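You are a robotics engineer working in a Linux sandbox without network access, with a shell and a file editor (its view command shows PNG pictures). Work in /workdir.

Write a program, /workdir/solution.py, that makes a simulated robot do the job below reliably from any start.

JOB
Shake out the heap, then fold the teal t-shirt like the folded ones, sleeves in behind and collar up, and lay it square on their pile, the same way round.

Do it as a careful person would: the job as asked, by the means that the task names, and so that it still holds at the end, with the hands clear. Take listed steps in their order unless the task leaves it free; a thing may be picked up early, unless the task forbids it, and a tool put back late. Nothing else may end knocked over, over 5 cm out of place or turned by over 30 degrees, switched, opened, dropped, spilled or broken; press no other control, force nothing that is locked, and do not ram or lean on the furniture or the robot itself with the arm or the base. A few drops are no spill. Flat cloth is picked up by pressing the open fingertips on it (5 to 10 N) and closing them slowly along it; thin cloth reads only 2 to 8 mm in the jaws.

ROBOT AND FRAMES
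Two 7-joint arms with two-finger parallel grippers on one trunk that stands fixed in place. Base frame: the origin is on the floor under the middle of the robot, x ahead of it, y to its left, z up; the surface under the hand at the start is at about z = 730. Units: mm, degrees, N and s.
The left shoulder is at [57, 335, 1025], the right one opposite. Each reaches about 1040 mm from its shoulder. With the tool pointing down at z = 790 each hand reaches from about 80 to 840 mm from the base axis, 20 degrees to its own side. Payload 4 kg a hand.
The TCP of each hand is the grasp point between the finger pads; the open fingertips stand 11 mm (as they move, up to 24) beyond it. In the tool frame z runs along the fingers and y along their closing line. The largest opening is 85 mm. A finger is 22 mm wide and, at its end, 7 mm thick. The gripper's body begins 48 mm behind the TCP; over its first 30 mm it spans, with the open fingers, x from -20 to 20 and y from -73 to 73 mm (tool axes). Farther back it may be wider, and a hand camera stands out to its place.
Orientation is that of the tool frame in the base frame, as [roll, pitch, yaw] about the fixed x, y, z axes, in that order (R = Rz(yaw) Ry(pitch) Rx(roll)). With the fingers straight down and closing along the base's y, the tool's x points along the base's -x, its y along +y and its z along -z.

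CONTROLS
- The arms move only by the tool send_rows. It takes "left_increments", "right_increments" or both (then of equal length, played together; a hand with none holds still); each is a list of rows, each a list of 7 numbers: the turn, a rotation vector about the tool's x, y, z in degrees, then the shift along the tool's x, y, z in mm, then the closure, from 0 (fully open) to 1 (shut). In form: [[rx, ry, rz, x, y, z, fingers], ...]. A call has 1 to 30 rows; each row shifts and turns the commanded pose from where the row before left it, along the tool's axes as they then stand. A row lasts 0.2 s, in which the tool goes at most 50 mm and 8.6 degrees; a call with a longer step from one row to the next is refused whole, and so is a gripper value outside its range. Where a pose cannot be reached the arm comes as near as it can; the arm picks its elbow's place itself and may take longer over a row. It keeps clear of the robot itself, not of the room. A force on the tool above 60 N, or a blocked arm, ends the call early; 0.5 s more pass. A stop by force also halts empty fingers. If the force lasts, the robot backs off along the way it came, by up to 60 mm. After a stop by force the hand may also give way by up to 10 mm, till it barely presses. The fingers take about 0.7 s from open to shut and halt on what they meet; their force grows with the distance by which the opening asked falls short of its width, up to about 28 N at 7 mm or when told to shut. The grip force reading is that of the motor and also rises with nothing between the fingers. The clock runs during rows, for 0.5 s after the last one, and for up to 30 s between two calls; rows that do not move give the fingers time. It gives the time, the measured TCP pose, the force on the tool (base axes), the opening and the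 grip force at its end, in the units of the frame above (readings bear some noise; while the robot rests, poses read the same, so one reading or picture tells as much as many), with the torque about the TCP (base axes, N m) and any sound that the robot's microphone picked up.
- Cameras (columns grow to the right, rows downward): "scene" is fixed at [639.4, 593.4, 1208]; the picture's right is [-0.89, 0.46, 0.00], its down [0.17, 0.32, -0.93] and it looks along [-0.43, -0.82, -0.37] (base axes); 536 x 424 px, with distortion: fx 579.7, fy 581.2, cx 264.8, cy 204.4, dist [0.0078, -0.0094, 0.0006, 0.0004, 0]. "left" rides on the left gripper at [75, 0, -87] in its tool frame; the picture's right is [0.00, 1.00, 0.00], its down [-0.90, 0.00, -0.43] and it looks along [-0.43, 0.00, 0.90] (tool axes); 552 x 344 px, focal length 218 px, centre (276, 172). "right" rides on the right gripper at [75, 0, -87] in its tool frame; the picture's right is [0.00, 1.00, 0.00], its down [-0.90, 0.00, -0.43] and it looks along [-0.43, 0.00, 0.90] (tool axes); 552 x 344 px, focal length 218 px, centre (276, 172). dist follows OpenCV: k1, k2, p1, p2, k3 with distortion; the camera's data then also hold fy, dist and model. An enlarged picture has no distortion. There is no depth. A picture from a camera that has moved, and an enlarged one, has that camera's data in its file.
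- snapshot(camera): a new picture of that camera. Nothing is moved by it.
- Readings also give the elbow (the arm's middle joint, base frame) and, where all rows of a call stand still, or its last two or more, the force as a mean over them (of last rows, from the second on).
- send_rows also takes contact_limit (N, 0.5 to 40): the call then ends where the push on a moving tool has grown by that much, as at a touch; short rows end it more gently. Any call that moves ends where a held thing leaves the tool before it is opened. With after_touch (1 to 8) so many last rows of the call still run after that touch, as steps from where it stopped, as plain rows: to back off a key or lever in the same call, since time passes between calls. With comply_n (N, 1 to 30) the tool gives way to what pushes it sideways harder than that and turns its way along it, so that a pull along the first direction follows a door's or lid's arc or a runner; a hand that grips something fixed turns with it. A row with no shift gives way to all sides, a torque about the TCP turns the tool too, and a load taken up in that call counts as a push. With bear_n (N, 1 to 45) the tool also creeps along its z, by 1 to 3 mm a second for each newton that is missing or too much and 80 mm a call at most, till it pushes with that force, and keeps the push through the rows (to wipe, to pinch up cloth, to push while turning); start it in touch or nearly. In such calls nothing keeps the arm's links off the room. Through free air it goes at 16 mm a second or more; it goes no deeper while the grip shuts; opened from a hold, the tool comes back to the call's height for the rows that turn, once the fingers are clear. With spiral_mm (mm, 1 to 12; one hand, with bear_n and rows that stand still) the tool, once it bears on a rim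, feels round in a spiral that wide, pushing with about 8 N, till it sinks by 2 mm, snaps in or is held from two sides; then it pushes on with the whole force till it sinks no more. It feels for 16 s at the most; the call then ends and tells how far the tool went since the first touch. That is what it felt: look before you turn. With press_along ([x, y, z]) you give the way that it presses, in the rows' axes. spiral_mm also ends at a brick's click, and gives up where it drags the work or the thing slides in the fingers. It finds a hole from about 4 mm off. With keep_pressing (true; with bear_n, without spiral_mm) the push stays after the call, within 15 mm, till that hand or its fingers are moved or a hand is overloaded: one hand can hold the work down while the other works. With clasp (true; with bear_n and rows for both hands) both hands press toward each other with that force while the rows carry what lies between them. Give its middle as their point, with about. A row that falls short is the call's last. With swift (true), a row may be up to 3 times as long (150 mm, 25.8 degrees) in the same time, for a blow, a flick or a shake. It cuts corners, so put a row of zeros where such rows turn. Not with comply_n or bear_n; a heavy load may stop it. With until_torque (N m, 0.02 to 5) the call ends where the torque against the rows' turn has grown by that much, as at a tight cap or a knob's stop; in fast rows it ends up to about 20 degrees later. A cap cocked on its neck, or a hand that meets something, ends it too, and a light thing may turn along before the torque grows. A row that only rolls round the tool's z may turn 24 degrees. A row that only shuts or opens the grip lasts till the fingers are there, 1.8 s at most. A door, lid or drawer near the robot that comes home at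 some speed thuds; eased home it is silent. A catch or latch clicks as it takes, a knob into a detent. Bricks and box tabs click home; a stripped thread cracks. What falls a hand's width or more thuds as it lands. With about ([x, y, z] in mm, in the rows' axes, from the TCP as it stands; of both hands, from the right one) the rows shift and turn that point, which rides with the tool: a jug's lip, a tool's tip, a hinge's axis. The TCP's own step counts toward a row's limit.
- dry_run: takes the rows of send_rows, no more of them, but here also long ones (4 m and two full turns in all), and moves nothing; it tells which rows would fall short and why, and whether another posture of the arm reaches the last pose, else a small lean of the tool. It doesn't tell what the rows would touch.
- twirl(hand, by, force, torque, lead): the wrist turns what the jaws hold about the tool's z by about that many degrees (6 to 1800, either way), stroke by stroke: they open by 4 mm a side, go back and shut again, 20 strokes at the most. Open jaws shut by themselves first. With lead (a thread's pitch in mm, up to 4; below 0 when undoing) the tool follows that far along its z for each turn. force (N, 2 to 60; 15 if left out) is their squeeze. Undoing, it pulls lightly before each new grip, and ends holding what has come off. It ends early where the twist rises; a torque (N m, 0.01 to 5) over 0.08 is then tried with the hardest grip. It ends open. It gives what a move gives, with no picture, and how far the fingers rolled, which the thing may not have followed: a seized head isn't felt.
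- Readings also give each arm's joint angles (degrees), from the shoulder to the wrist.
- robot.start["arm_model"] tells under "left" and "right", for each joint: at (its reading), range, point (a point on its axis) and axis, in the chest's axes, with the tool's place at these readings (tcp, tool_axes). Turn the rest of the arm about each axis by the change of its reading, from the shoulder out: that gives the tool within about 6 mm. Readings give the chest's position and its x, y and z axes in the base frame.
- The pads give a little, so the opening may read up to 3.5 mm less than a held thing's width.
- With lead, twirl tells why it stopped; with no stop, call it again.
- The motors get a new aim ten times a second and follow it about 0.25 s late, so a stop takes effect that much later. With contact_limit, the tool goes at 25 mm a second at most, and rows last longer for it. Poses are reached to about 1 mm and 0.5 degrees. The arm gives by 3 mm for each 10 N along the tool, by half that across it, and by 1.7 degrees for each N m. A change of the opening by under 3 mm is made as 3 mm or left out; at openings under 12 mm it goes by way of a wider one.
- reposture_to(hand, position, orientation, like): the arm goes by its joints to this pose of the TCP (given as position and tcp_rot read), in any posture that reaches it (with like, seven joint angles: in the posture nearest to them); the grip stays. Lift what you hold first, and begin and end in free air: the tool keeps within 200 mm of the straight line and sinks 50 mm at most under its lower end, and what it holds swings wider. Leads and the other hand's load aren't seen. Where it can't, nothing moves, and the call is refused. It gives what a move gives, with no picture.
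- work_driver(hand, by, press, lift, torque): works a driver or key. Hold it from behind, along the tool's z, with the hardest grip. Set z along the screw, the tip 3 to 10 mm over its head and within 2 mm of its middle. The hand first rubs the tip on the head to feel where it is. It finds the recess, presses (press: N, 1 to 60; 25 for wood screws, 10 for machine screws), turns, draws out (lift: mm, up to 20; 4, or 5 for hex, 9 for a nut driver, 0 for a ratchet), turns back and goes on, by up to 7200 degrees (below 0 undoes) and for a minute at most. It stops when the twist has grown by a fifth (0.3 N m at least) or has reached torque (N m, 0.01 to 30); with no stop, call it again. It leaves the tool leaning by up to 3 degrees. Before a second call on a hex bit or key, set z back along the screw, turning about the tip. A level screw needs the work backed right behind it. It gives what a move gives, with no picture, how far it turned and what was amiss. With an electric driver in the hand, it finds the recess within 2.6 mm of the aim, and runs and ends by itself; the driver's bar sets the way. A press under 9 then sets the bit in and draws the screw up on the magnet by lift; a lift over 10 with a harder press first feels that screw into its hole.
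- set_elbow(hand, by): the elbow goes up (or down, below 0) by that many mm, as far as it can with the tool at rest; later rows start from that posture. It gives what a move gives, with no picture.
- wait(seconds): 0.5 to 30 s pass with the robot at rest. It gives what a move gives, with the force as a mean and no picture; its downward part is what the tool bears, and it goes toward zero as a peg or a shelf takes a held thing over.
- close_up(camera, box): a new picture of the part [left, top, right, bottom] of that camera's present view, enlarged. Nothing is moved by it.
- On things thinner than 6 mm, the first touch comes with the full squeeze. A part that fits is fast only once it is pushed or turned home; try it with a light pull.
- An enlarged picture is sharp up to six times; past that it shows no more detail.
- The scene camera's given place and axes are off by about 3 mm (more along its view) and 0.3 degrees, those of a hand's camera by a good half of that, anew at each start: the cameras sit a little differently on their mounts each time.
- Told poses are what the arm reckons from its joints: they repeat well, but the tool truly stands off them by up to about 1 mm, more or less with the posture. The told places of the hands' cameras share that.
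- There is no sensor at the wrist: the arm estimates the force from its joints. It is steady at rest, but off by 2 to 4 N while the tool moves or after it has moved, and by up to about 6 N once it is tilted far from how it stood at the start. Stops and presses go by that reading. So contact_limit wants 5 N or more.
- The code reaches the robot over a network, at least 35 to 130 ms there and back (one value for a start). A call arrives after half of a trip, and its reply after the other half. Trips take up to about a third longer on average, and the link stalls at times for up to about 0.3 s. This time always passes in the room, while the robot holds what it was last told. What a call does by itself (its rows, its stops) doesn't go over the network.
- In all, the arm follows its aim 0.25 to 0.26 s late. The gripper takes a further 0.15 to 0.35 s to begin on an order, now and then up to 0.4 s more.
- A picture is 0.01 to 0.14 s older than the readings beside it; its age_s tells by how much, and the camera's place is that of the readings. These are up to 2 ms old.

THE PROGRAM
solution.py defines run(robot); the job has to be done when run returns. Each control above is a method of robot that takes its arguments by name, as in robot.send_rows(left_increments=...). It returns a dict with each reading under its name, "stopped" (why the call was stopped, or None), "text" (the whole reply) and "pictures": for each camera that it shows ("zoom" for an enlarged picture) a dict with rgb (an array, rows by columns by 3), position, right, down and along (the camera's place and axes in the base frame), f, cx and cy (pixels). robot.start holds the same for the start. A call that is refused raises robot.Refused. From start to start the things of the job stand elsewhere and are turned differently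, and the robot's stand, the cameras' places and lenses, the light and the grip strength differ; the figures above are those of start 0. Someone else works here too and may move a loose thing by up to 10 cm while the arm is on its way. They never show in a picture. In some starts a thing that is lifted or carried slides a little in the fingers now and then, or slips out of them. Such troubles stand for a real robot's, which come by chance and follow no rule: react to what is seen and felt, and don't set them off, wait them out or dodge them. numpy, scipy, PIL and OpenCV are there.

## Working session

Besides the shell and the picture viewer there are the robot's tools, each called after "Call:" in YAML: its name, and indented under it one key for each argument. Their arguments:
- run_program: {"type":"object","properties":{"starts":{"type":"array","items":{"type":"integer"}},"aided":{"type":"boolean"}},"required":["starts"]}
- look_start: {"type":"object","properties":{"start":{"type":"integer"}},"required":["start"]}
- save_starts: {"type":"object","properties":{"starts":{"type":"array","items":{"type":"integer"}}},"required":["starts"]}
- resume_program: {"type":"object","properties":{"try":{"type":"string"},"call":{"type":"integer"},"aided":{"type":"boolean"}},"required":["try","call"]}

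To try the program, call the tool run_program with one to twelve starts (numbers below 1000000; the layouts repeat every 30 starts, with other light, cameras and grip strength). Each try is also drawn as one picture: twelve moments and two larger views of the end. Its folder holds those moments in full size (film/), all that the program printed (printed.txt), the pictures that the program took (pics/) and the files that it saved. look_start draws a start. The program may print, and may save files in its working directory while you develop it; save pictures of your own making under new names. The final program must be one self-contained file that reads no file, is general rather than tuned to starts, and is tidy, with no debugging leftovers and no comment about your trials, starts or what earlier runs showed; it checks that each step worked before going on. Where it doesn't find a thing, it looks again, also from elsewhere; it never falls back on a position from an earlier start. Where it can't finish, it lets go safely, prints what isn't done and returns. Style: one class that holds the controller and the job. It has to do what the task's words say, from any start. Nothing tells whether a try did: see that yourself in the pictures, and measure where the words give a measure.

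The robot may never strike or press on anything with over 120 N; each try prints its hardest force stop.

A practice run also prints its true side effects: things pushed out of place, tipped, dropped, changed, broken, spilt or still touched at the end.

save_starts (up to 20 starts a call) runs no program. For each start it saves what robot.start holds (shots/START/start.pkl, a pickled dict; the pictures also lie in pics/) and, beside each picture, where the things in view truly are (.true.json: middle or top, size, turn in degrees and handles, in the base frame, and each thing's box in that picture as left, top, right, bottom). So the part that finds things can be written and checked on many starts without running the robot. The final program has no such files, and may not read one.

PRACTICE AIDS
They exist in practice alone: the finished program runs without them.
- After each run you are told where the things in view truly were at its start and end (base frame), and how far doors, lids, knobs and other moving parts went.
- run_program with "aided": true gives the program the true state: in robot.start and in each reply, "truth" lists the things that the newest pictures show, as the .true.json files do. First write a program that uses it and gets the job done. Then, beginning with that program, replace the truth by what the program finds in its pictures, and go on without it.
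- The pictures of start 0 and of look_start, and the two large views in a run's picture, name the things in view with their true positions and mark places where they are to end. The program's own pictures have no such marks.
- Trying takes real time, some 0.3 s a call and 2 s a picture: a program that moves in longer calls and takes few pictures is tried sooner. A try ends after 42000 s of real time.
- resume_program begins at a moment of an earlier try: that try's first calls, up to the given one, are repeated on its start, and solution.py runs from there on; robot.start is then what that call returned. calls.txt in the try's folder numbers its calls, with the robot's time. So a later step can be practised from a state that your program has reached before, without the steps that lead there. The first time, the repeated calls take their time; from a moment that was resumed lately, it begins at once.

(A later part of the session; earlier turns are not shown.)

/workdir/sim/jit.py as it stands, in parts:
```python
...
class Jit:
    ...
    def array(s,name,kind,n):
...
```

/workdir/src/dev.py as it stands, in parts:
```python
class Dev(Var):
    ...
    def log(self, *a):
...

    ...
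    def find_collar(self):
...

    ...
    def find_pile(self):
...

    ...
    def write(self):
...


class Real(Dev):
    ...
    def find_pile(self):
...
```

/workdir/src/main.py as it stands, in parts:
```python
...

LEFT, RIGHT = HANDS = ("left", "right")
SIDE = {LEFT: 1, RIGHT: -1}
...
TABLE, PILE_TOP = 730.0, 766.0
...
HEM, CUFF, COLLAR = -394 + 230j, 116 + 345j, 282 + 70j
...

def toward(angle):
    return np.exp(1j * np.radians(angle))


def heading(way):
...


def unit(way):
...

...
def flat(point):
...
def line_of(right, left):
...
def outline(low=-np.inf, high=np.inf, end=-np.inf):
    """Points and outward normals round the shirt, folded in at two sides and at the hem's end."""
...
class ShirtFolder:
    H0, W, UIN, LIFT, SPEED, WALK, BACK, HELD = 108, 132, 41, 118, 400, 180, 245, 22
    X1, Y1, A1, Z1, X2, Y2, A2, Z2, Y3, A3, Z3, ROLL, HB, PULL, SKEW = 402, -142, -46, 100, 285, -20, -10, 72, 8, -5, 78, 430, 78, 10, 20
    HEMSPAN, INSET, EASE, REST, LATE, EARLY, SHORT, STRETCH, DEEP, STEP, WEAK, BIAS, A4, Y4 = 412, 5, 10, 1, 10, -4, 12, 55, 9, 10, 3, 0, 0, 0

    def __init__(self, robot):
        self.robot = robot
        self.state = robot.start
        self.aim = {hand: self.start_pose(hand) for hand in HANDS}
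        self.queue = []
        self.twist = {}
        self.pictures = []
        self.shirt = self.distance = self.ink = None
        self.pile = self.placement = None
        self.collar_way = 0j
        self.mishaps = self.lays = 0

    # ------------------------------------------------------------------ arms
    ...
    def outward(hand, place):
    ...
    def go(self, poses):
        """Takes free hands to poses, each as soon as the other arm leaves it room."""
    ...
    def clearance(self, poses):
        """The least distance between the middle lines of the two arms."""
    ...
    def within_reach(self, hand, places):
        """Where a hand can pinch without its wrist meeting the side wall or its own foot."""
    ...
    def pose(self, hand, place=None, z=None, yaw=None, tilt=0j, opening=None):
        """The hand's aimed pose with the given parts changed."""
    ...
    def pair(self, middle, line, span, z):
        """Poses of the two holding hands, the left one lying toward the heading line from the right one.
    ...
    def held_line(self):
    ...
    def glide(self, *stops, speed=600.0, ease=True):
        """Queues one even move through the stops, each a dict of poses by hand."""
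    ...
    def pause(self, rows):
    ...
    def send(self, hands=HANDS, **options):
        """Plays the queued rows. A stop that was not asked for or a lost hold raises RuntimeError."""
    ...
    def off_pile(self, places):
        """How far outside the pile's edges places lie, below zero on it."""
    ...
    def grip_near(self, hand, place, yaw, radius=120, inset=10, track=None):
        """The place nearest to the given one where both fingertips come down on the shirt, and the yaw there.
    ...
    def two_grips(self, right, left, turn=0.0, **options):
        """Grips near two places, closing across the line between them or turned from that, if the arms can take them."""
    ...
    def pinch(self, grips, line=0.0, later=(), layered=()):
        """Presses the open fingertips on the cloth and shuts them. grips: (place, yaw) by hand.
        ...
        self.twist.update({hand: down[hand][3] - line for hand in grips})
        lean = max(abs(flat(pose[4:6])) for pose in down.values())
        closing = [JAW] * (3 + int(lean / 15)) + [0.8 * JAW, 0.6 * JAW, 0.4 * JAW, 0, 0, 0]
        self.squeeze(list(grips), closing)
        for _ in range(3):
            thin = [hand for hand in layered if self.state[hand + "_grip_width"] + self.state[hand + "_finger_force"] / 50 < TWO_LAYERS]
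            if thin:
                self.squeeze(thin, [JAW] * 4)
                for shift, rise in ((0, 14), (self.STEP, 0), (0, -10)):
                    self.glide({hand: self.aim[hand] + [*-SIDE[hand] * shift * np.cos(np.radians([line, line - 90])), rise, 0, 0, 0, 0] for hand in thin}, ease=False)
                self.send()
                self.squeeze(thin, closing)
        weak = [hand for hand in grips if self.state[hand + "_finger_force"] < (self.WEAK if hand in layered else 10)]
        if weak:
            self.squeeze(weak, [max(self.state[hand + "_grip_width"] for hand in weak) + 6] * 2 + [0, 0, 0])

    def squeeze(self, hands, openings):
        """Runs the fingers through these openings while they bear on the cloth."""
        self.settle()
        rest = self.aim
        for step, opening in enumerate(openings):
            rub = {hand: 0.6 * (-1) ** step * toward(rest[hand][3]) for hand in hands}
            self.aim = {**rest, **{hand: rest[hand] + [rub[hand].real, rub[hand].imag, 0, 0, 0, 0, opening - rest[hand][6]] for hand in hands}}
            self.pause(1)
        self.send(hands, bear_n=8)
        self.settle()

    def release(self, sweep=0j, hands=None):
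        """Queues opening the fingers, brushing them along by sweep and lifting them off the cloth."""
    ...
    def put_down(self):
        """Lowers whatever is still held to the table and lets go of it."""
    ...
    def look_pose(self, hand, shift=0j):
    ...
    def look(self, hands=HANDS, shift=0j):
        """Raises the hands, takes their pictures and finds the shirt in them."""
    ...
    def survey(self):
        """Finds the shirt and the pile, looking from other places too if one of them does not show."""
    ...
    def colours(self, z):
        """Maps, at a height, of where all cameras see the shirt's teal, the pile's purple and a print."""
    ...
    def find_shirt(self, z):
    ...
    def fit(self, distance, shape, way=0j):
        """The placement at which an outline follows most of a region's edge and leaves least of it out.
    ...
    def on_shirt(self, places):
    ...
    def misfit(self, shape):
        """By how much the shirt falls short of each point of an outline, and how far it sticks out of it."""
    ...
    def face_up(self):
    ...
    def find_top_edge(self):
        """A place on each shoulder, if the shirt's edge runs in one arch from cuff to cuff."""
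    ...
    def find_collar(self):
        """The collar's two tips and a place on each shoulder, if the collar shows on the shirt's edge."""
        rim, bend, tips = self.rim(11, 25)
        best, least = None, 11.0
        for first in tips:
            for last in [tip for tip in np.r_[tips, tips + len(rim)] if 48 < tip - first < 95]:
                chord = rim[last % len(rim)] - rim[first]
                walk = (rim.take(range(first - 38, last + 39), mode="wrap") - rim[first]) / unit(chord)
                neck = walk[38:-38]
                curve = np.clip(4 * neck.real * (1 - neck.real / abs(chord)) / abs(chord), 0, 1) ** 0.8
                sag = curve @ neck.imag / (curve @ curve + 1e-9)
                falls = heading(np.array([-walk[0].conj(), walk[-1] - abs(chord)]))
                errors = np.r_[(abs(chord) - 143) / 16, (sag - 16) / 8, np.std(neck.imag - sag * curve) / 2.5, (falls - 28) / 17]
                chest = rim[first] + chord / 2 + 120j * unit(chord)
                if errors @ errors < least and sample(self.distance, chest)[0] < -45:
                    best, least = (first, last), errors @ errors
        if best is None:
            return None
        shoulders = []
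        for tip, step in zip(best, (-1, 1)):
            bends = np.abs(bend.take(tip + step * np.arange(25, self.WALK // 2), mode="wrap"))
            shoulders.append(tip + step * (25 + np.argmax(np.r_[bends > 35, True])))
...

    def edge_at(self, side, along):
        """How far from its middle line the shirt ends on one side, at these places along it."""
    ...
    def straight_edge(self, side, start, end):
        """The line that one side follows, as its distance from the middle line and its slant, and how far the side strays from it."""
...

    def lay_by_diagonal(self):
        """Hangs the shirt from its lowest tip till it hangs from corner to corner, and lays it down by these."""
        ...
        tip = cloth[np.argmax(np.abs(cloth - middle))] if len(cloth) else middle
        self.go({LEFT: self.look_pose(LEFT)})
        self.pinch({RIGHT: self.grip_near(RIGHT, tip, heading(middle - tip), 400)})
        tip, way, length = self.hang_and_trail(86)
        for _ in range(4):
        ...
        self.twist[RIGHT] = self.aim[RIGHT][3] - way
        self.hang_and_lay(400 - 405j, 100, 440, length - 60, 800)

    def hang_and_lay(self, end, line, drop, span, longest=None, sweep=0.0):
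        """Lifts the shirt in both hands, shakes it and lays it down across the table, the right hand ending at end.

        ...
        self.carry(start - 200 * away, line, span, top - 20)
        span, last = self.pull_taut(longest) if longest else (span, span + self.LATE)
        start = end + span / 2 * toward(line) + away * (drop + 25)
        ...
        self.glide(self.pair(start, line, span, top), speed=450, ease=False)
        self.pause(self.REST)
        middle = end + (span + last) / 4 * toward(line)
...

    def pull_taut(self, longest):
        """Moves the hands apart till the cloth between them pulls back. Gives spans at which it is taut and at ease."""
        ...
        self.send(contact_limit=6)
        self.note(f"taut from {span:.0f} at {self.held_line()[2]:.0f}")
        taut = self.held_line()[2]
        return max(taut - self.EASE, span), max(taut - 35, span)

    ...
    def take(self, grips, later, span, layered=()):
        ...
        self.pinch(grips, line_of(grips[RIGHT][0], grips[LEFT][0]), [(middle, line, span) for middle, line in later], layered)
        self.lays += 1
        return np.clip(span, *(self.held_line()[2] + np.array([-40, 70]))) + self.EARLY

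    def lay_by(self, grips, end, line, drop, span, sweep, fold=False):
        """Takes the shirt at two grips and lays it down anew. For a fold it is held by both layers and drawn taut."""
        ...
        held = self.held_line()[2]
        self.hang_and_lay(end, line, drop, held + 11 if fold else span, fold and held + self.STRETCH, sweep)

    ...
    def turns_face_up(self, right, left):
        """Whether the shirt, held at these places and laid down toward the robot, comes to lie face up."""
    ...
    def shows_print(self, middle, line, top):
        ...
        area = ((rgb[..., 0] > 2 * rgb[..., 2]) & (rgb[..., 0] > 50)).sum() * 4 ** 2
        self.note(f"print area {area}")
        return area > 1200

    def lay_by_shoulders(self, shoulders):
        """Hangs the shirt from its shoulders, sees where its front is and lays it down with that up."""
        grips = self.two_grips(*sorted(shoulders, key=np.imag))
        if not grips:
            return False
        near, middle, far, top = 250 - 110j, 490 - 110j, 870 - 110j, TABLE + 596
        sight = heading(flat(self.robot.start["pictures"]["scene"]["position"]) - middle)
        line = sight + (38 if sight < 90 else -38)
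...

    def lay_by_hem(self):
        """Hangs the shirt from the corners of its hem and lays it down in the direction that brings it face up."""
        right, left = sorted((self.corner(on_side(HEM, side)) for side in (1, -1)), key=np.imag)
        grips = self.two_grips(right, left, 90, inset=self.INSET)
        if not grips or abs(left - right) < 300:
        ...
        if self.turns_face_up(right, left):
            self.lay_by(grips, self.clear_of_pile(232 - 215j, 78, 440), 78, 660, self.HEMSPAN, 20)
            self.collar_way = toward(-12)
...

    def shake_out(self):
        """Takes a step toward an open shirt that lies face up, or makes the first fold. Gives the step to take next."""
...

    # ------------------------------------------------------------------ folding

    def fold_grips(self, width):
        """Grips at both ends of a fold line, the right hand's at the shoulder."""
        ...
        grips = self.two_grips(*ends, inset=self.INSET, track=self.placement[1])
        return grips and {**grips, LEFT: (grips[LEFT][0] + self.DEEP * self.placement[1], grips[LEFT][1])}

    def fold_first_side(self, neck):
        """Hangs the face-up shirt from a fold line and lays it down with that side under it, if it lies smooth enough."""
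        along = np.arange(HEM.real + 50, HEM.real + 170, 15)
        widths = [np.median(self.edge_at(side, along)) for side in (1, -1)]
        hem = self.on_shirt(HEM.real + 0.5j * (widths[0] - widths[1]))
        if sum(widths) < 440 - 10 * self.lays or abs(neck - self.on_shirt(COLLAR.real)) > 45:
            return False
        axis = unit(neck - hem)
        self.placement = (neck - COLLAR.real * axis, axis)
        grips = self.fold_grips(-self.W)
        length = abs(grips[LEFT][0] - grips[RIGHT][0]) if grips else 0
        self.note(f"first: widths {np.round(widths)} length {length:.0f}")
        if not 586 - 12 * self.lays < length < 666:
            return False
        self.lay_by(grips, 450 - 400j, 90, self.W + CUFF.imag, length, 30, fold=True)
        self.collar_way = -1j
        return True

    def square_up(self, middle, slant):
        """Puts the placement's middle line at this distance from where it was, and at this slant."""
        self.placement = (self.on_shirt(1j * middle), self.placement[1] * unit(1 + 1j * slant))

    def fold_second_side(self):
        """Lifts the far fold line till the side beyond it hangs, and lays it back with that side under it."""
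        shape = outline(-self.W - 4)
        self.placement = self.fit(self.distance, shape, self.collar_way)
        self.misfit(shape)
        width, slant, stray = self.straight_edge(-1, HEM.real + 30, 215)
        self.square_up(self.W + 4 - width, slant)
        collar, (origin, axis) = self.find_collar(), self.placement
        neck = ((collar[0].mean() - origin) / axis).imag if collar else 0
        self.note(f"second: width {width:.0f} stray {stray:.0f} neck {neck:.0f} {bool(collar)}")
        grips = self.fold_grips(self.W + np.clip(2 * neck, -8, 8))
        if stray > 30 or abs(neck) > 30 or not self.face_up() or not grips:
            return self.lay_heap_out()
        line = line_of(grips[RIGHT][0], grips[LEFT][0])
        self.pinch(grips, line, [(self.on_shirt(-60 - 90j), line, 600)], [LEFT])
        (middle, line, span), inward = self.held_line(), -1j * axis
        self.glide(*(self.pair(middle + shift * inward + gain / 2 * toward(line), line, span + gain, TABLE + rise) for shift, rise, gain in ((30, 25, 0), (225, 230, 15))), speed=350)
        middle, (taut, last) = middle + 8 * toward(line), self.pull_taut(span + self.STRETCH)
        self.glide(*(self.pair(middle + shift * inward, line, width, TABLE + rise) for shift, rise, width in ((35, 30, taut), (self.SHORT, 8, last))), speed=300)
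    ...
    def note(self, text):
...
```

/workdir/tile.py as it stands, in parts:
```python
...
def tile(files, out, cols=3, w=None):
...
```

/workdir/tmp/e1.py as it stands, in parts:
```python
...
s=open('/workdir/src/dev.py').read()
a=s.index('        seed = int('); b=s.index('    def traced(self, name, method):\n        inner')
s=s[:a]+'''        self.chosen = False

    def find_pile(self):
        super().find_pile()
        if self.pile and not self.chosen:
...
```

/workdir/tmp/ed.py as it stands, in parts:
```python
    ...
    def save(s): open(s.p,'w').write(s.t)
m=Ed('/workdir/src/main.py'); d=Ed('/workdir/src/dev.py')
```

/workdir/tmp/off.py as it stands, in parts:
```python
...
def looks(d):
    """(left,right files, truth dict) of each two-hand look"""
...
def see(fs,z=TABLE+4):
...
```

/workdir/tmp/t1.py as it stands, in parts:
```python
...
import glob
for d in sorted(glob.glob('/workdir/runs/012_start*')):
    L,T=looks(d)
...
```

View /workdir/tmp/a.png

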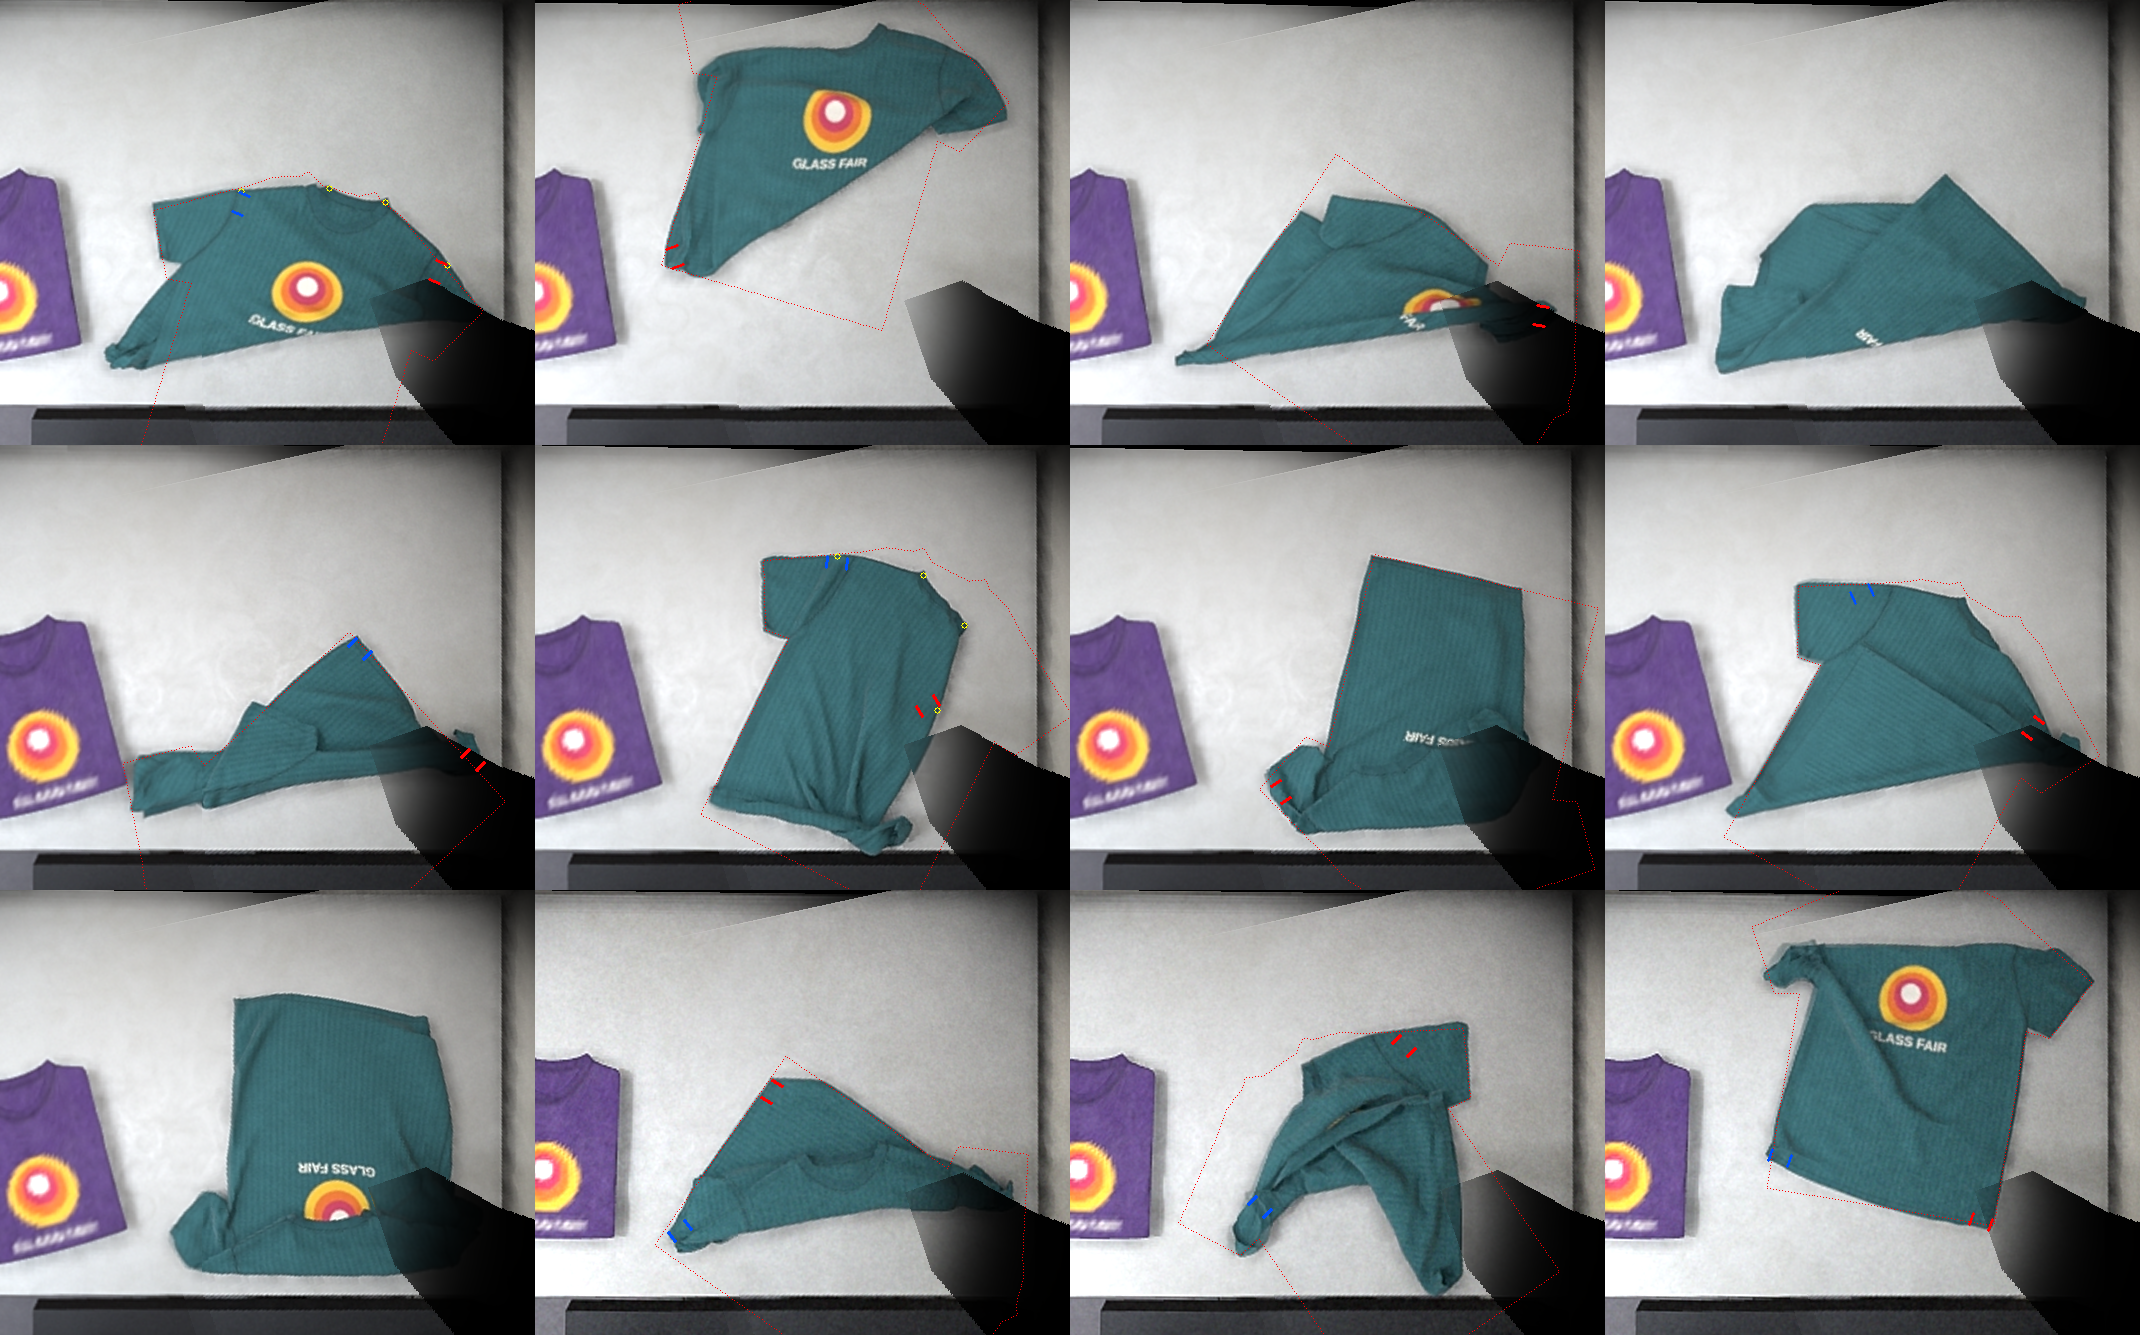

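```bash
cd /workdir; cat > tmp/seq.py <<'E'
import re,glob,sys
for run in sys.argv[1:]:
  for d in sorted(glob.glob(f'runs/{run}_start*'),key=lambda s:int(s.split('start')[1])):
    out=[]
    for l in open(d+'/log.txt'):
        m=re.search(r'>> hang_and_lay \(\((\d+)',l)
        if m: out.append({'400':'D','250':'Sn','870':'Sf','232':'Hn','925':'Hf','895':'Hf','450':'F1'}.get(m[1],m[1]))
        m=re.search(r'first: widths \[(.*)\] length (\d+)',l)
        if m: out.append('('+m[1].replace('.','')+' '+m[2]+')')
        m=re.search(r'taut from (\d+) at (\d+)',l)
        if m and out[-1]=='D': out[-1]+=m[2]
        if '>> fold_second' in l: out.append('F2')
        if '>> lay_on_pile' in l: out.append('P')
        if 'XX' in l: out.append('XX')
    print(d[5:],' '.join(out))
E
python3 tmp/seq.py 011 012 013; python3 - <<'E'
import cv2,numpy as np,sys,re,glob
sys.path.insert(0,'.')
from tile import tile
ims=[]
for n,ks in [(25,(4,5,6)),(26,(4,5,6)),(29,(4,5,6)),(22,(4,5,6)),(3,(4,5,6)),(5,(4,5,6)),(10,(4,5,6)),(27,(6,7,8))]:
    for k in ks:
        im=cv2.resize(cv2.imread(f'runs/013_start{n}/dbg_{k:02d}.png')[:,130:],None,fx=.6,fy=.6,interpolation=cv2.INTER_AREA); cv2.putText(im,f'{n}:{k}',(3,14),0,.5,(0,255,255),1); ims.append(im)
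tile(ims,'tmp/a.png',6)
E
```

```text
011_start0 D Sn 915 (236 234 610) F1 F2 D
011_start1 D Sf Hn Sf Sf D
011_start2 D Hn 915 D Sf
011_start3 D Sf Hn (233 234 634) F1 F2 D
011_start4 D Sf Hn (235 231 618) F1 F2 D
011_start5 D Sn 915 (236 235 604) F1 F2 P
011_start6 D Hn Sf (228 227 0) Hn (235 236 602) F1 F2 P
011_start7 D Sn 915 (229 227 597) F1 F2 P
011_start8 D Sf Hn (231 231 629) F1 F2 D Hn
011_start9 D Sf Hn (239 238 634) F1 F2 D D
011_start10 D Sf Hn (221 226 613) F1 F2 D
011_start11 D Hn (230 230 576) F1 F2 P
012_start12 D800 Sn Hf (231 233 617) F1 F2 P
012_start13 D766 Sf Hn (222 224 627) F1 F2 P
012_start14 D747 D722 Sf (230 232 0) Hn (237 236 613) F1 F2 P
012_start15 D748 Sf Hn (241 236 629) F1 F2 P
012_start16 D730 D800 D749 D800 Sn Hf (232 232 606) F1 F2 P
012_start17 D786 Sn Hf Hf Hn D733 Sf D764 Sn
012_start18 D749 Hn Sn Hf (212 228 621) F1 F2 P
012_start19 D723 D751 Sn Hf (228 228 623) F1 F2 P
012_start20 D770 Sf Hn (233 237 617) F1 F2 P
012_start21 D800 Sf Hn (237 232 624) F1 F2 P
012_start22 
012_start23 D775 Sn Hf (230 233 621) F1 F2 P
013_start0 D736 Sn Hf Hf (233 181 575) F1 F2 P
013_start3 D729 Sf Hn (234 238 619) F1 F2 P
013_start5 D784 Sn Hf (233 233 611) F1 F2 P
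013_start10 D767 Sn Hf (236 233 594) F1 F2 P
013_start17 D704 Hn Sn D747 Sn
013_start22 D747 Sf Hn (230 231 624) F1 F2 P
013_start24 D751 Hn Sn Hf Hf Hf (227 227 0) Hf D770
013_start25 D746 Sn Hf (234 232 609) F1 F2 P
013_start26 D764 Sf Hn (231 240 604) F1 F2 P
013_start27 D678 Hn Sf Hn (242 232 612) F1 F2 P
013_start28 D746 Sf D750 D748
013_start29 D800 Sf Hn (233 253 617) F1 F2 P
```

View /workdir/tmp/a.png

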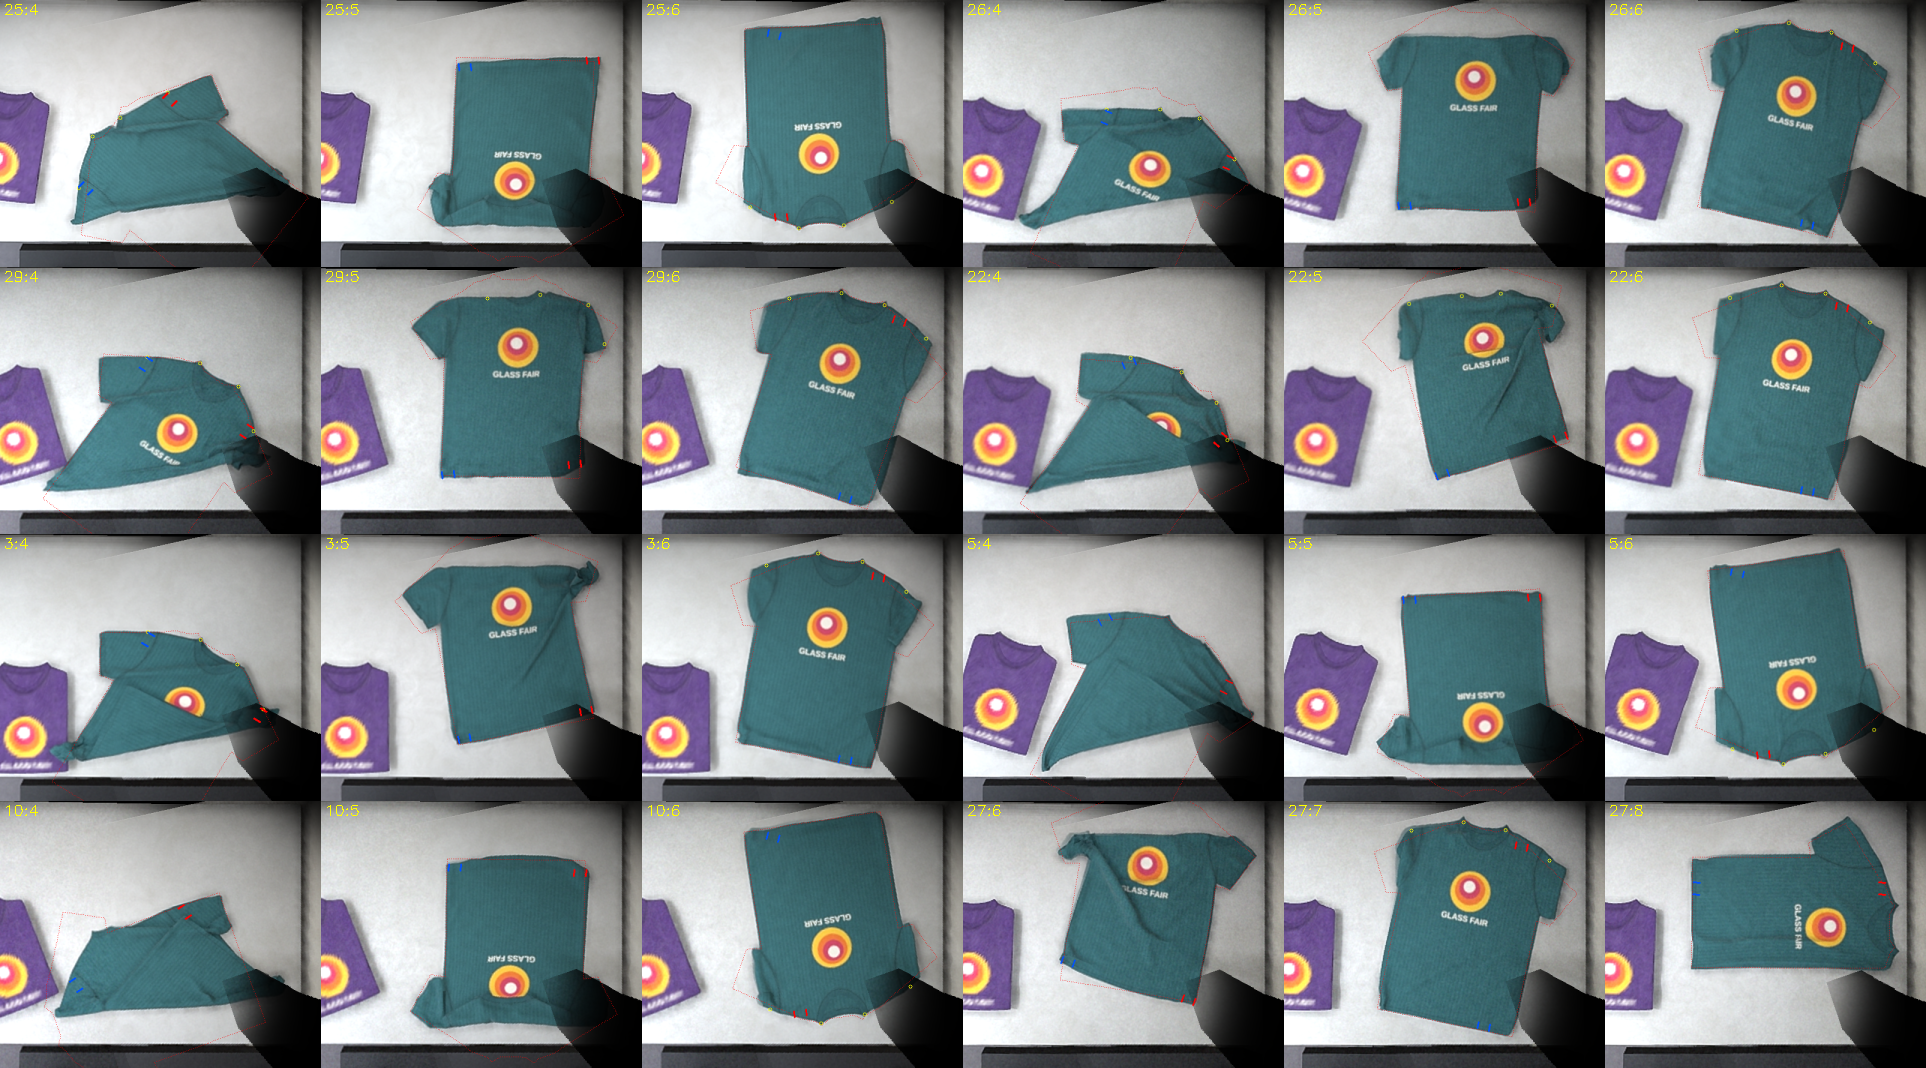

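```bash
cd /workdir/tmp; cat > t2.py <<'E'
from off import *
for d,ks in (('013_start24',(6,7)),('013_start25',(3,)),('013_start5',(3,)),('013_start10',(3,)),('013_start0',(4,)),('012_start12',(3,)),('012_start23',(3,))):
    L,T=looks('/workdir/runs/'+d)
    for k in ks:
        s=see(L[k]); s.find_pile(); s.aim={h:np.array([400,0,1000,0,0,0,85.]) for h in HANDS}; s.collar_way=toward(187)
        s.placement=s.fit(s.distance,outline(),s.collar_way); neck=s.find_collar()[0].mean()
        along = np.arange(HEM.real + 50, HEM.real + 170, 15)
        widths = [np.median(s.edge_at(side, along)) for side in (1, -1)]
        hem = s.on_shirt(HEM.real + 0.5j * (widths[0] - widths[1])); axis = unit(neck - hem); s.placement = (neck - COLLAR.real * axis, axis)
        ends = [s.on_shirt(a - 1j * 134) for a in (275, HEM.real - 30)]; line=line_of(*ends)
        g={h:s.grip_near(h,p,line,inset=5,track=axis) for h,p in zip((RIGHT,LEFT),ends)}
        print(d,k,np.round(ends),round(line),{h:(np.round(v[0]),round(v[1])) for h,v in g.items()},round(s.clearance({h:s.pose(h,g[h][0],TABLE+56) for h in HANDS})))
E
python3 t2.py | sed 's/np.complex128//g'; cd ..; for n in 25 5 10; do awk '/>> fold_first/,/>> hang_and_lay/' runs/013_start$n/log.txt | grep "went\|sent" | cut -c18-260 | head -4; done
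```

```text
013_start24 6 [300.+127.j 998. +88.j] -3 {'right': ((378+122j), -3), 'left': ((894+94j), -15)} 117
013_start24 7 [297.+102.j 996. +90.j] -1 {'right': ((336+102j), -1), 'left': ((888+92j), -15)} 146
013_start25 3 [245.+66.j 944.+91.j] 2 {'right': ((276+66j), 2), 'left': ((894+90j), -15)} 197
013_start5 3 [238. -2.j 929.+98.j] 8 {'right': ((264+2j), 8), 'left': ((878+90j), -11)} 260
013_start10 3 [260.  -6.j 951.+100.j] 9 {'right': ((290-2j), 9), 'left': ((888+90j), -15)} 259
013_start0 4 [248. -3.j 945.+52.j] 5 {'right': ((278+0j), 5), 'left': ((860+44j), -18)} 241
012_start12 3 [239.+47.j 937.+89.j] 3 {'right': ((280+48j), 3), 'left': ((896+86j), -15)} 212
012_start23 3 [248. -51.j 931.+100.j] 12 {'right': ((278-44j), 12), 'left': ((886+90j), -11)} 302
ent left | l 874,92,907 e0,-0,-0 F-2,-1,1 w85.2 g0 q20,66,15,29,-15,57,3 el-4,-17,7 | r 412,-82,1339 e1,-1,-1 F-2,-0,0 w85.2 g0 q35,6,0,50,-1,99,-18 el3,-3,1
ent right | l 874,93,907 e0,-0,-0 F-2,-2,0 w85.2 g0 q20,66,15,29,-15,57,3 el-4,-17,7 | r 276,66,909 e-0,0,-1 F-4,-1,0 w85.2 g0 q63,27,2,98,-1,55,-58 el0,2,2
ent 4 | l 875,92,761 e0,-0,0 F-1,-0,-2 w40.4 g0 q19,76,13,29,-15,49,4 el-3,-15,10 | r 277,66,764 e1,-0,1 F-1,0,1 w40.0 g0 q63,42,2,105,-2,33,-57 el1,3,3
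ent 10 bear_n | l 881,88,759 e7,-4,-1 F-0,-3,8 w3.2 g36 q19,79,14,25,-15,51,3 el1,-16,-7 | r 278,67,756 e1,1,-7 F0,-3,9 w4.8 g8 q62,43,2,106,-2,31,-57 el5,6,-2
ent right | l 410,330,1341 e0,-0,1 F1,0,2 w84.7 g0 q3,-6,3,61,-0,100,1 el1,2,-0 | r 264,2,910 e-0,0,0 F-2,-1,1 w85.1 g0 q61,20,4,109,-2,51,-48 el-1,3,1
ent left | l 859,91,907 e-0,0,-0 F2,1,-1 w84.7 g0 q21,65,17,28,-15,61,-2 el-5,-19,6 | r 264,2,910 e-0,0,0 F-2,-1,2 w85.1 g0 q61,20,4,109,-2,51,-48 el-0,3,1
ent 4 | l 860,90,762 e0,-0,1 F0,1,2 w40.5 g0 q21,76,16,29,-15,53,-2 el-4,-20,8 | r 265,3,763 e1,1,0 F-2,-1,1 w39.5 g0 q61,38,4,117,-5,25,-45 el-2,6,2
ent 10 bear_n | l 866,87,759 e6,-4,-3 F-0,1,7 w4.8 g26 q21,78,16,26,-15,54,-3 el-1,-18,-5 | r 264,2,757 e0,-0,-6 F0,-2,8 w4.0 g7 q61,39,4,118,-5,24,-45 el-0,9,-2
ent right | l 410,330,1340 e-0,0,-0 F-1,-1,-1 w84.8 g0 q7,-6,6,62,1,99,0 el-0,4,-1 | r 292,2,910 e-0,-0,-0 F0,2,0 w85.3 g0 q59,22,5,107,-2,51,-44 el-3,3,2
ent left | l 868,96,906 e0,0,-1 F0,-0,-1 w84.8 g0 q20,65,16,29,-16,59,2 el-4,-17,6 | r 292,2,910 e0,-0,0 F0,2,0 w85.3 g0 q59,22,5,107,-2,51,-44 el-3,2,2
ent 4 | l 869,96,761 e-0,0,0 F1,-0,-1 w39.7 g0 q20,76,14,29,-16,50,3 el-2,-17,7 | r 291,1,763 e-1,-1,0 F-0,2,1 w39.9 g0 q57,39,3,115,-4,27,-42 el-0,4,1
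ent 10 bear_n | l 876,92,759 e8,-4,-2 F-0,0,8 w4.0 g25 q19,78,14,27,-16,51,3 el1,-16,-6 | r 292,2,756 e2,1,-7 F0,2,9 w3.6 g25 q57,40,3,115,-4,25,-42 el1,10,-3
```

```bash
cd /workdir; cp src/main.py tmp/main_v6.py; cat tmp/ed.py; cat > tmp/e2.py <<'E'
s=open('/workdir/src/main.py').read()
def rep(a,b,n=1):
    global s
    assert s.count(a)==n,(a,s.count(a)); s=s.replace(a,b)
def between(a,b,new):
    global s
    i=s.index(a); j=s.index(b,i) if b else len(s); s=s[:i]+new+s[j:]

between('LEFT, RIGHT = HANDS','def toward','''# The robot: its arms, the opening for a pinch, the jaws' reading on a doubled cloth and the hand cameras.
LEFT, RIGHT = HANDS = ("left", "right")
SIDE = {LEFT: 1, RIGHT: -1}
SHOULDER = {LEFT: np.array([57.0, 335.0, 1025.0]), RIGHT: np.array([57.0, -335.0, 1025.0])}
UPPER_ARM, FOREARM, HAND, TIP = 421.0, 314.0, 334.0, 24.0
JAW, TWO_LAYERS = 40.0, 3.85
FINGERS_IN_VIEW = np.array([(0, 325), (50, 264), (108, 254), (135, 234), (174, 193), (213, 193),
                            (213, 242), (190, 298), (276, 298), (276, 344), (0, 344)])
LOOKOUTS = {LEFT: (420 + 330j, 0), RIGHT: (420 - 75j, -19)}

# The table: heights, the bounds within which a hand may pinch, and the cells of its maps.
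TABLE, PILE_TOP = 730.0, 766.0
NEAREST, RIGHTMOST, REACH = 215.0, -418.0, 922.0
CELL = 2.0
GRID = (110 + CELL * np.arange(445))[:, None] + 1j * (-540 + CELL * np.arange(665))

# The shirt, open and folded.
HEM, CUFF, SLEEVE_TOP, COLLAR = -394 + 230j, 116 + 345j, 186 + 233j, 282 + 70j
HALF_OUTLINE = np.array([HEM, 230j, -7 + 279j, CUFF, 222 + 174j, 250 + 136j, 268 + 84j, COLLAR, 264 + 40j])
PRINT = 35.0
HALF_WIDTH, LENGTH = 139.0, 356.0
CREASE = COLLAR.real - LENGTH

# The folds. Swinging the doubled strip round drags its lower layers to the right; side folds that
# are a little uneven and a slanted crease make up for that. RUN_IN is the hands' way onto the pile:
# place from their last one and turn, both in the pile's axes, and height over it.
FIRST_FOLD, SECOND_FOLD, FOLD_BULGE, CREASE_SLANT = 127.0, 137.0, 4.0, 3.0
RUN_IN = [(440 - 142j, -46, 100), (320 + 10j, 2, 72), (130 + 20j, 2, 78), (0j, 1, 18)]

# The robot's clock up to which an untidy result is done again, and at which the work ends.
LAST_REDO, LAST_STEP = 720.0, 1250.0


''')
between('    H0, W, UIN','    def __init__','''    """Controls both arms and does the job. Each step checks the result of the one before and gives the next."""

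''')
rep('''        self.mishaps = self.lays = 0
''','''        self.lays = []
        self.mishaps = 0
        self.undone = "the heap is not shaken out"
''')
rep('(self.STEP, 0)','(10, 0)')
rep('(self.WEAK if hand in layered else 10)','(3 if hand in layered else 10)')
rep('np.arange(25, self.WALK // 2)','np.arange(25, 90)')
rep('span + self.LATE)','span + 10)')
rep('self.pause(self.REST)','self.pause(1)')
rep('''        self.note(f"taut from {span:.0f} at {self.held_line()[2]:.0f}")\n''','')
rep('taut - self.EASE','taut - 10')
rep('''        self.lays += 1
''','')
rep('np.array([-40, 70]))) + self.EARLY','np.array([-40, 70]))) - 4')
rep('held + self.STRETCH','held + 55')
rep('''        self.note(f"print area {area}")\n''','')
rep('self.HEMSPAN','412',2)
rep('inset=self.INSET','inset=5',2)
rep('self.DEEP * ','9 * ')
between('    def lay_by_diagonal','        self.go({LEFT: self.look_pose(LEFT)})','''    def heap_tip(self):
        """The place on the shirt, well inside its edge, that lies farthest from its middle; that middle if it is on the pile."""
        middle = GRID[self.shirt].mean()
        inner = self.distance < max(-16 - 14 * self.mishaps, 0.8 * self.distance.min())
        cloth = GRID[inner & self.within_reach(RIGHT, GRID) & (self.off_pile(GRID) > 45)]
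        if self.off_pile(middle) < 0 or not len(cloth):
            return middle, heading(self.outward(RIGHT, middle))
        tip = cloth[np.argmax(np.abs(cloth - middle))]
        return tip, heading(middle - tip)

    def lay_by_diagonal(self):
        """Hangs the shirt from its lowest tip till it hangs from corner to corner, and lays it down by these."""
        self.lays, self.collar_way, self.undone = [], 0j, "the heap is not shaken out"
''')
rep('''self.grip_near(RIGHT, tip, heading(middle - tip), 400)''','''self.grip_near(RIGHT, *self.heap_tip(), 400)''')
rep('''        self.hang_and_lay(400 - 405j, 100, 440, length - 60, 800)
''','''        self.hang_and_lay(400 - 405j, 100, 440, length - 60, 800)
        return self.spread_out
''')
between('    def lay_by_shoulders','        near, middle, far, top','''    def lay_by_shoulders(self, shoulders):
        """Hangs the shirt from its shoulders, sees where its front is and lays it down with that up."""
        grips = shoulders is not None and self.two_grips(*sorted(shoulders, key=np.imag))
        if not grips:
            return False
        self.lays.append("shoulders")
''')
rep('''            return False
        if self.turns_face_up(right, left):''','''            return False
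        self.lays.append("hem")
        if self.turns_face_up(right, left):''')
between('    def shake_out','    # ------------------------------------------------------------------ folding','''    def spread_out(self):
        """Makes the first fold if the shirt lies open and face up. Else lays it anew, by shoulders and hem in turn."""
        self.undone = "the shirt does not lie open and smooth"
        collar, shape = self.find_collar(), outline()
        self.placement = self.fit(self.distance, shape, self.collar_way)
        gaps, beyond = self.misfit(shape)
        body_open = (np.abs(gaps[shape[0].real < -30]) < 25).mean() > 0.6 and beyond < 90
        if body_open:
            shoulders = self.on_shirt(np.array([SLEEVE_TOP, SLEEVE_TOP.conjugate()]))
        else:
            shoulders = collar[1] if collar else self.find_top_edge()
        if body_open and collar and self.face_up() and self.fold_first_side(collar[0].mean()):
            return self.fold_second_side
        if len(self.lays) < (6 if body_open else 4):
            hem_first = body_open and self.lays[-1:] != ["hem"]
            hem_shows = body_open or (np.abs(gaps) < 12).mean() > 0.25 and beyond < 200
            if hem_first and self.lay_by_hem() or self.lay_by_shoulders(shoulders) or hem_shows and self.lay_by_hem():
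                return self.spread_out
        return self.lay_by_diagonal()

''')
between('    def fold_first_side',None,'''    def fold_first_side(self, neck):
        """Hangs the face-up shirt from a fold line and lays it down with that side under it, if it lies smooth enough."""
        along = np.arange(HEM.real + 50, HEM.real + 170, 15)
        widths = [np.median(self.edge_at(side, along)) for side in (1, -1)]
        hem = self.on_shirt(HEM.real + 0.5j * (widths[0] - widths[1]))
        if abs(sum(widths) - 2 * HEM.imag - 8) > 26 or abs(neck - self.on_shirt(COLLAR.real)) > 45:
            return False
        axis = unit(neck - hem)
        self.placement = (neck - COLLAR.real * axis, axis)
        grips = self.fold_grips(-FIRST_FOLD)
        length = abs(grips[LEFT][0] - grips[RIGHT][0]) if grips else 0
        if not 582 < length < 666:
            return False
        self.lays.append("fold")
        self.undone = "the sides are not folded in"
        self.lay_by(grips, 450 - 400j, 90, FIRST_FOLD + CUFF.imag, length, 30, fold=True)
        self.collar_way = -1j
        return True

    def square_up(self, middle, slant):
        """Puts the placement's middle line at this distance from where it was, and at this slant."""
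        self.placement = (self.on_shirt(1j * middle), self.placement[1] * unit(1 + 1j * slant))

    def neck_offset(self):
        """How far the collar's middle lies to the side of the placement's middle line, or None if no collar shows."""
        collar, (origin, axis) = self.find_collar(), self.placement
        return ((collar[0].mean() - origin) / axis).imag if collar else None

    def fold_second_side(self):
        """Lifts the far fold line till the side beyond it hangs, and lays it back with that side under it."""
        edge = FIRST_FOLD + FOLD_BULGE
        self.placement = self.fit(self.distance, outline(-edge), self.collar_way)
        width, slant, stray = self.straight_edge(-1)
        self.square_up(edge - width, slant)
        grips = self.fold_grips(SECOND_FOLD)
        if stray > 20 or abs(width - edge) > 18 or abs(self.neck_offset() or 0) > 25 or not self.face_up() or not grips:
            return self.lay_by_diagonal()
        line, inward = line_of(grips[RIGHT][0], grips[LEFT][0]), -1j * self.placement[1]
        self.pinch(grips, line, [(self.on_shirt(-60 - 90j), line, 600)], [LEFT])
        middle, line, span = self.held_line()
        self.glide(*(self.pair(middle + shift * inward + gain / 2 * toward(line), line, span + gain, TABLE + rise)
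                     for shift, rise, gain in ((30, 25, 0), (225, 230, 15))), speed=350)
        taut, eased = self.pull_taut(span + 55)
        self.glide(*(self.pair(middle + shift * inward + 8 * toward(line), line, width, TABLE + rise)
                     for shift, rise, width in ((35, 30, taut), (12, 8, eased))), speed=300)
        self.release(-30 * inward)
        return self.lay_on_pile

    def way_to_pile(self, middle, line):
        """Poses (x, y, z, line) of the pair of hands: back over the hem, so that it rolls under, and round onto the pile."""
        axis, (origin, way) = self.placement[1], self.pile
        keys = [(middle + place * axis, line, TABLE + rise) for place, rise in ((245, 108), (-185 + 20j, 118))]
        keys += [(origin + way * (CREASE + 22 + place), heading(way) + 90 + turn, PILE_TOP + rise) for place, turn, rise in RUN_IN]
        keys = np.array([(place.real, place.imag, z, turned) for place, turned, z in keys])
        walked = np.r_[0, np.cumsum(np.linalg.norm(np.diff(keys[:, :3], axis=0), axis=1))]
        return PchipInterpolator(walked, keys)(np.linspace(0, walked[-1], 25))

    def lay_on_pile(self):
        """Lifts the strip at its crease, so that it doubles, and draws it onto the pile with the collar trailing."""
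        self.placement = self.fit(self.distance, outline(-FIRST_FOLD - FOLD_BULGE, SECOND_FOLD), self.collar_way)
        widths, slants, strays = zip(*(self.straight_edge(side) for side in (1, -1)))
        self.square_up((widths[0] - widths[1]) / 2, np.mean(slants))
        if max(strays) > 18 or abs(sum(widths) - 2 * HALF_WIDTH + 6) > 22 or not self.face_up():
            return self.lay_by_diagonal()
        self.undone = "the shirt is not laid on the pile"
        axis, middle = self.placement[1], self.on_shirt(self.cloth(self.placement).real.max() - LENGTH)
        line, span = heading(axis) + 90 + CREASE_SLANT, sum(widths) - 82
        path = self.way_to_pile(middle, line)
        grips = {hand: (middle + SIDE[hand] * span / 2 * toward(line), line) for hand in HANDS}
        self.pinch(grips, line, [(flat(key), key[3], span) for key in path[::6]], HANDS)
        span = self.held_line()[2] + 10
        self.glide(*(self.pair(middle + along * axis, line, span, TABLE + rise) for along, rise in ((17, 25), (122, 78), (245, 108))), speed=300)
        self.glide(*(self.pair(flat(key), key[3], span, key[2]) for key in path), speed=400)
        self.release(-30 * self.pile[1])
        return self.check_pile

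    def packet_fault(self):
        """What is wrong with the folded shirt as it lies on the pile, or None."""
        self.find_shirt(PILE_TOP + 14)
        self.placement = self.pile
        cloth, neck = self.cloth(self.pile), self.neck_offset()
        sides = np.array([self.edge_at(side, np.arange(CREASE + 30, 235, 10)) for side in (1, -1)])
        ends = np.array([cloth.real.min() - CREASE, cloth.real.max() - COLLAR.real])
        bare = np.count_nonzero(ndimage.binary_opening(self.colours(PILE_TOP - 6)[1] & (self.distance > 25), iterations=2))
        if not self.face_up() or neck is None or abs(neck - (np.median(sides[0]) - np.median(sides[1])) / 2) > 25:
            return "the collar does not show in the middle on top"
        if np.abs(sides - HALF_WIDTH).max() > 24 or np.abs(ends).max() > 22 or bare:
            return "the shirt does not lie square on the pile"
        if (sides.max(axis=1) - np.median(sides, axis=1)).max() > 15:
            return "a part of the shirt sticks out"
        return None

    def check_pile(self):
        """Looks straight down on the pile. Begins anew if the shirt does not lie neatly on it and there is time left."""
        middle = self.pile[0] + self.pile[1] * (CREASE + LENGTH / 2)
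        self.look([LEFT], middle - 80 * unit(self.outward(LEFT, middle)) - LOOKOUTS[LEFT][0])
        self.undone = self.packet_fault()
        return self.lay_by_diagonal if self.undone and self.state["clock"] < LAST_REDO else None

    # ------------------------------------------------------------------ the job

    def work(self):
        """Takes step after step, each from a fresh look. One that fails is tried again, and then the work begins anew."""
        step, trouble = self.lay_by_diagonal, ""
        while step and self.mishaps < 8 and self.state["clock"] < LAST_STEP:
            try:
                self.survey()
                step, self.mishaps, trouble = step(), 0, ""
                self.send()
            except (RuntimeError, self.robot.Refused) as error:
                trouble, self.mishaps = f" ({error})", self.mishaps + 1
                self.put_down()
                if self.mishaps > 2:
                    step = self.lay_by_diagonal
        if self.undone:
            print(f"Not done: {self.undone}{trouble}.")


def run(robot):
    ShirtFolder(robot).work()
''')
open('/workdir/src/main.py','w').write(s)
E
python3 tmp/e2.py; grep -n "self\.[A-Z]" src/main.py
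```

```text
class Ed:
    def __init__(s,p): s.p=p; s.t=open(p).read()
    def rep(s,a,b):
        assert s.t.count(a)>=1,a
        s.t=s.t.replace(a,b); s.save()
    def between(s,a,b,new):
        i=s.t.index(a); j=s.t.index(b,i) if b else len(s.t); s.t=s.t[:i]+new+s.t[j:]; s.save()
    def save(s): open(s.p,'w').write(s.t)
m=Ed('/workdir/src/main.py'); d=Ed('/workdir/src/dev.py')
```

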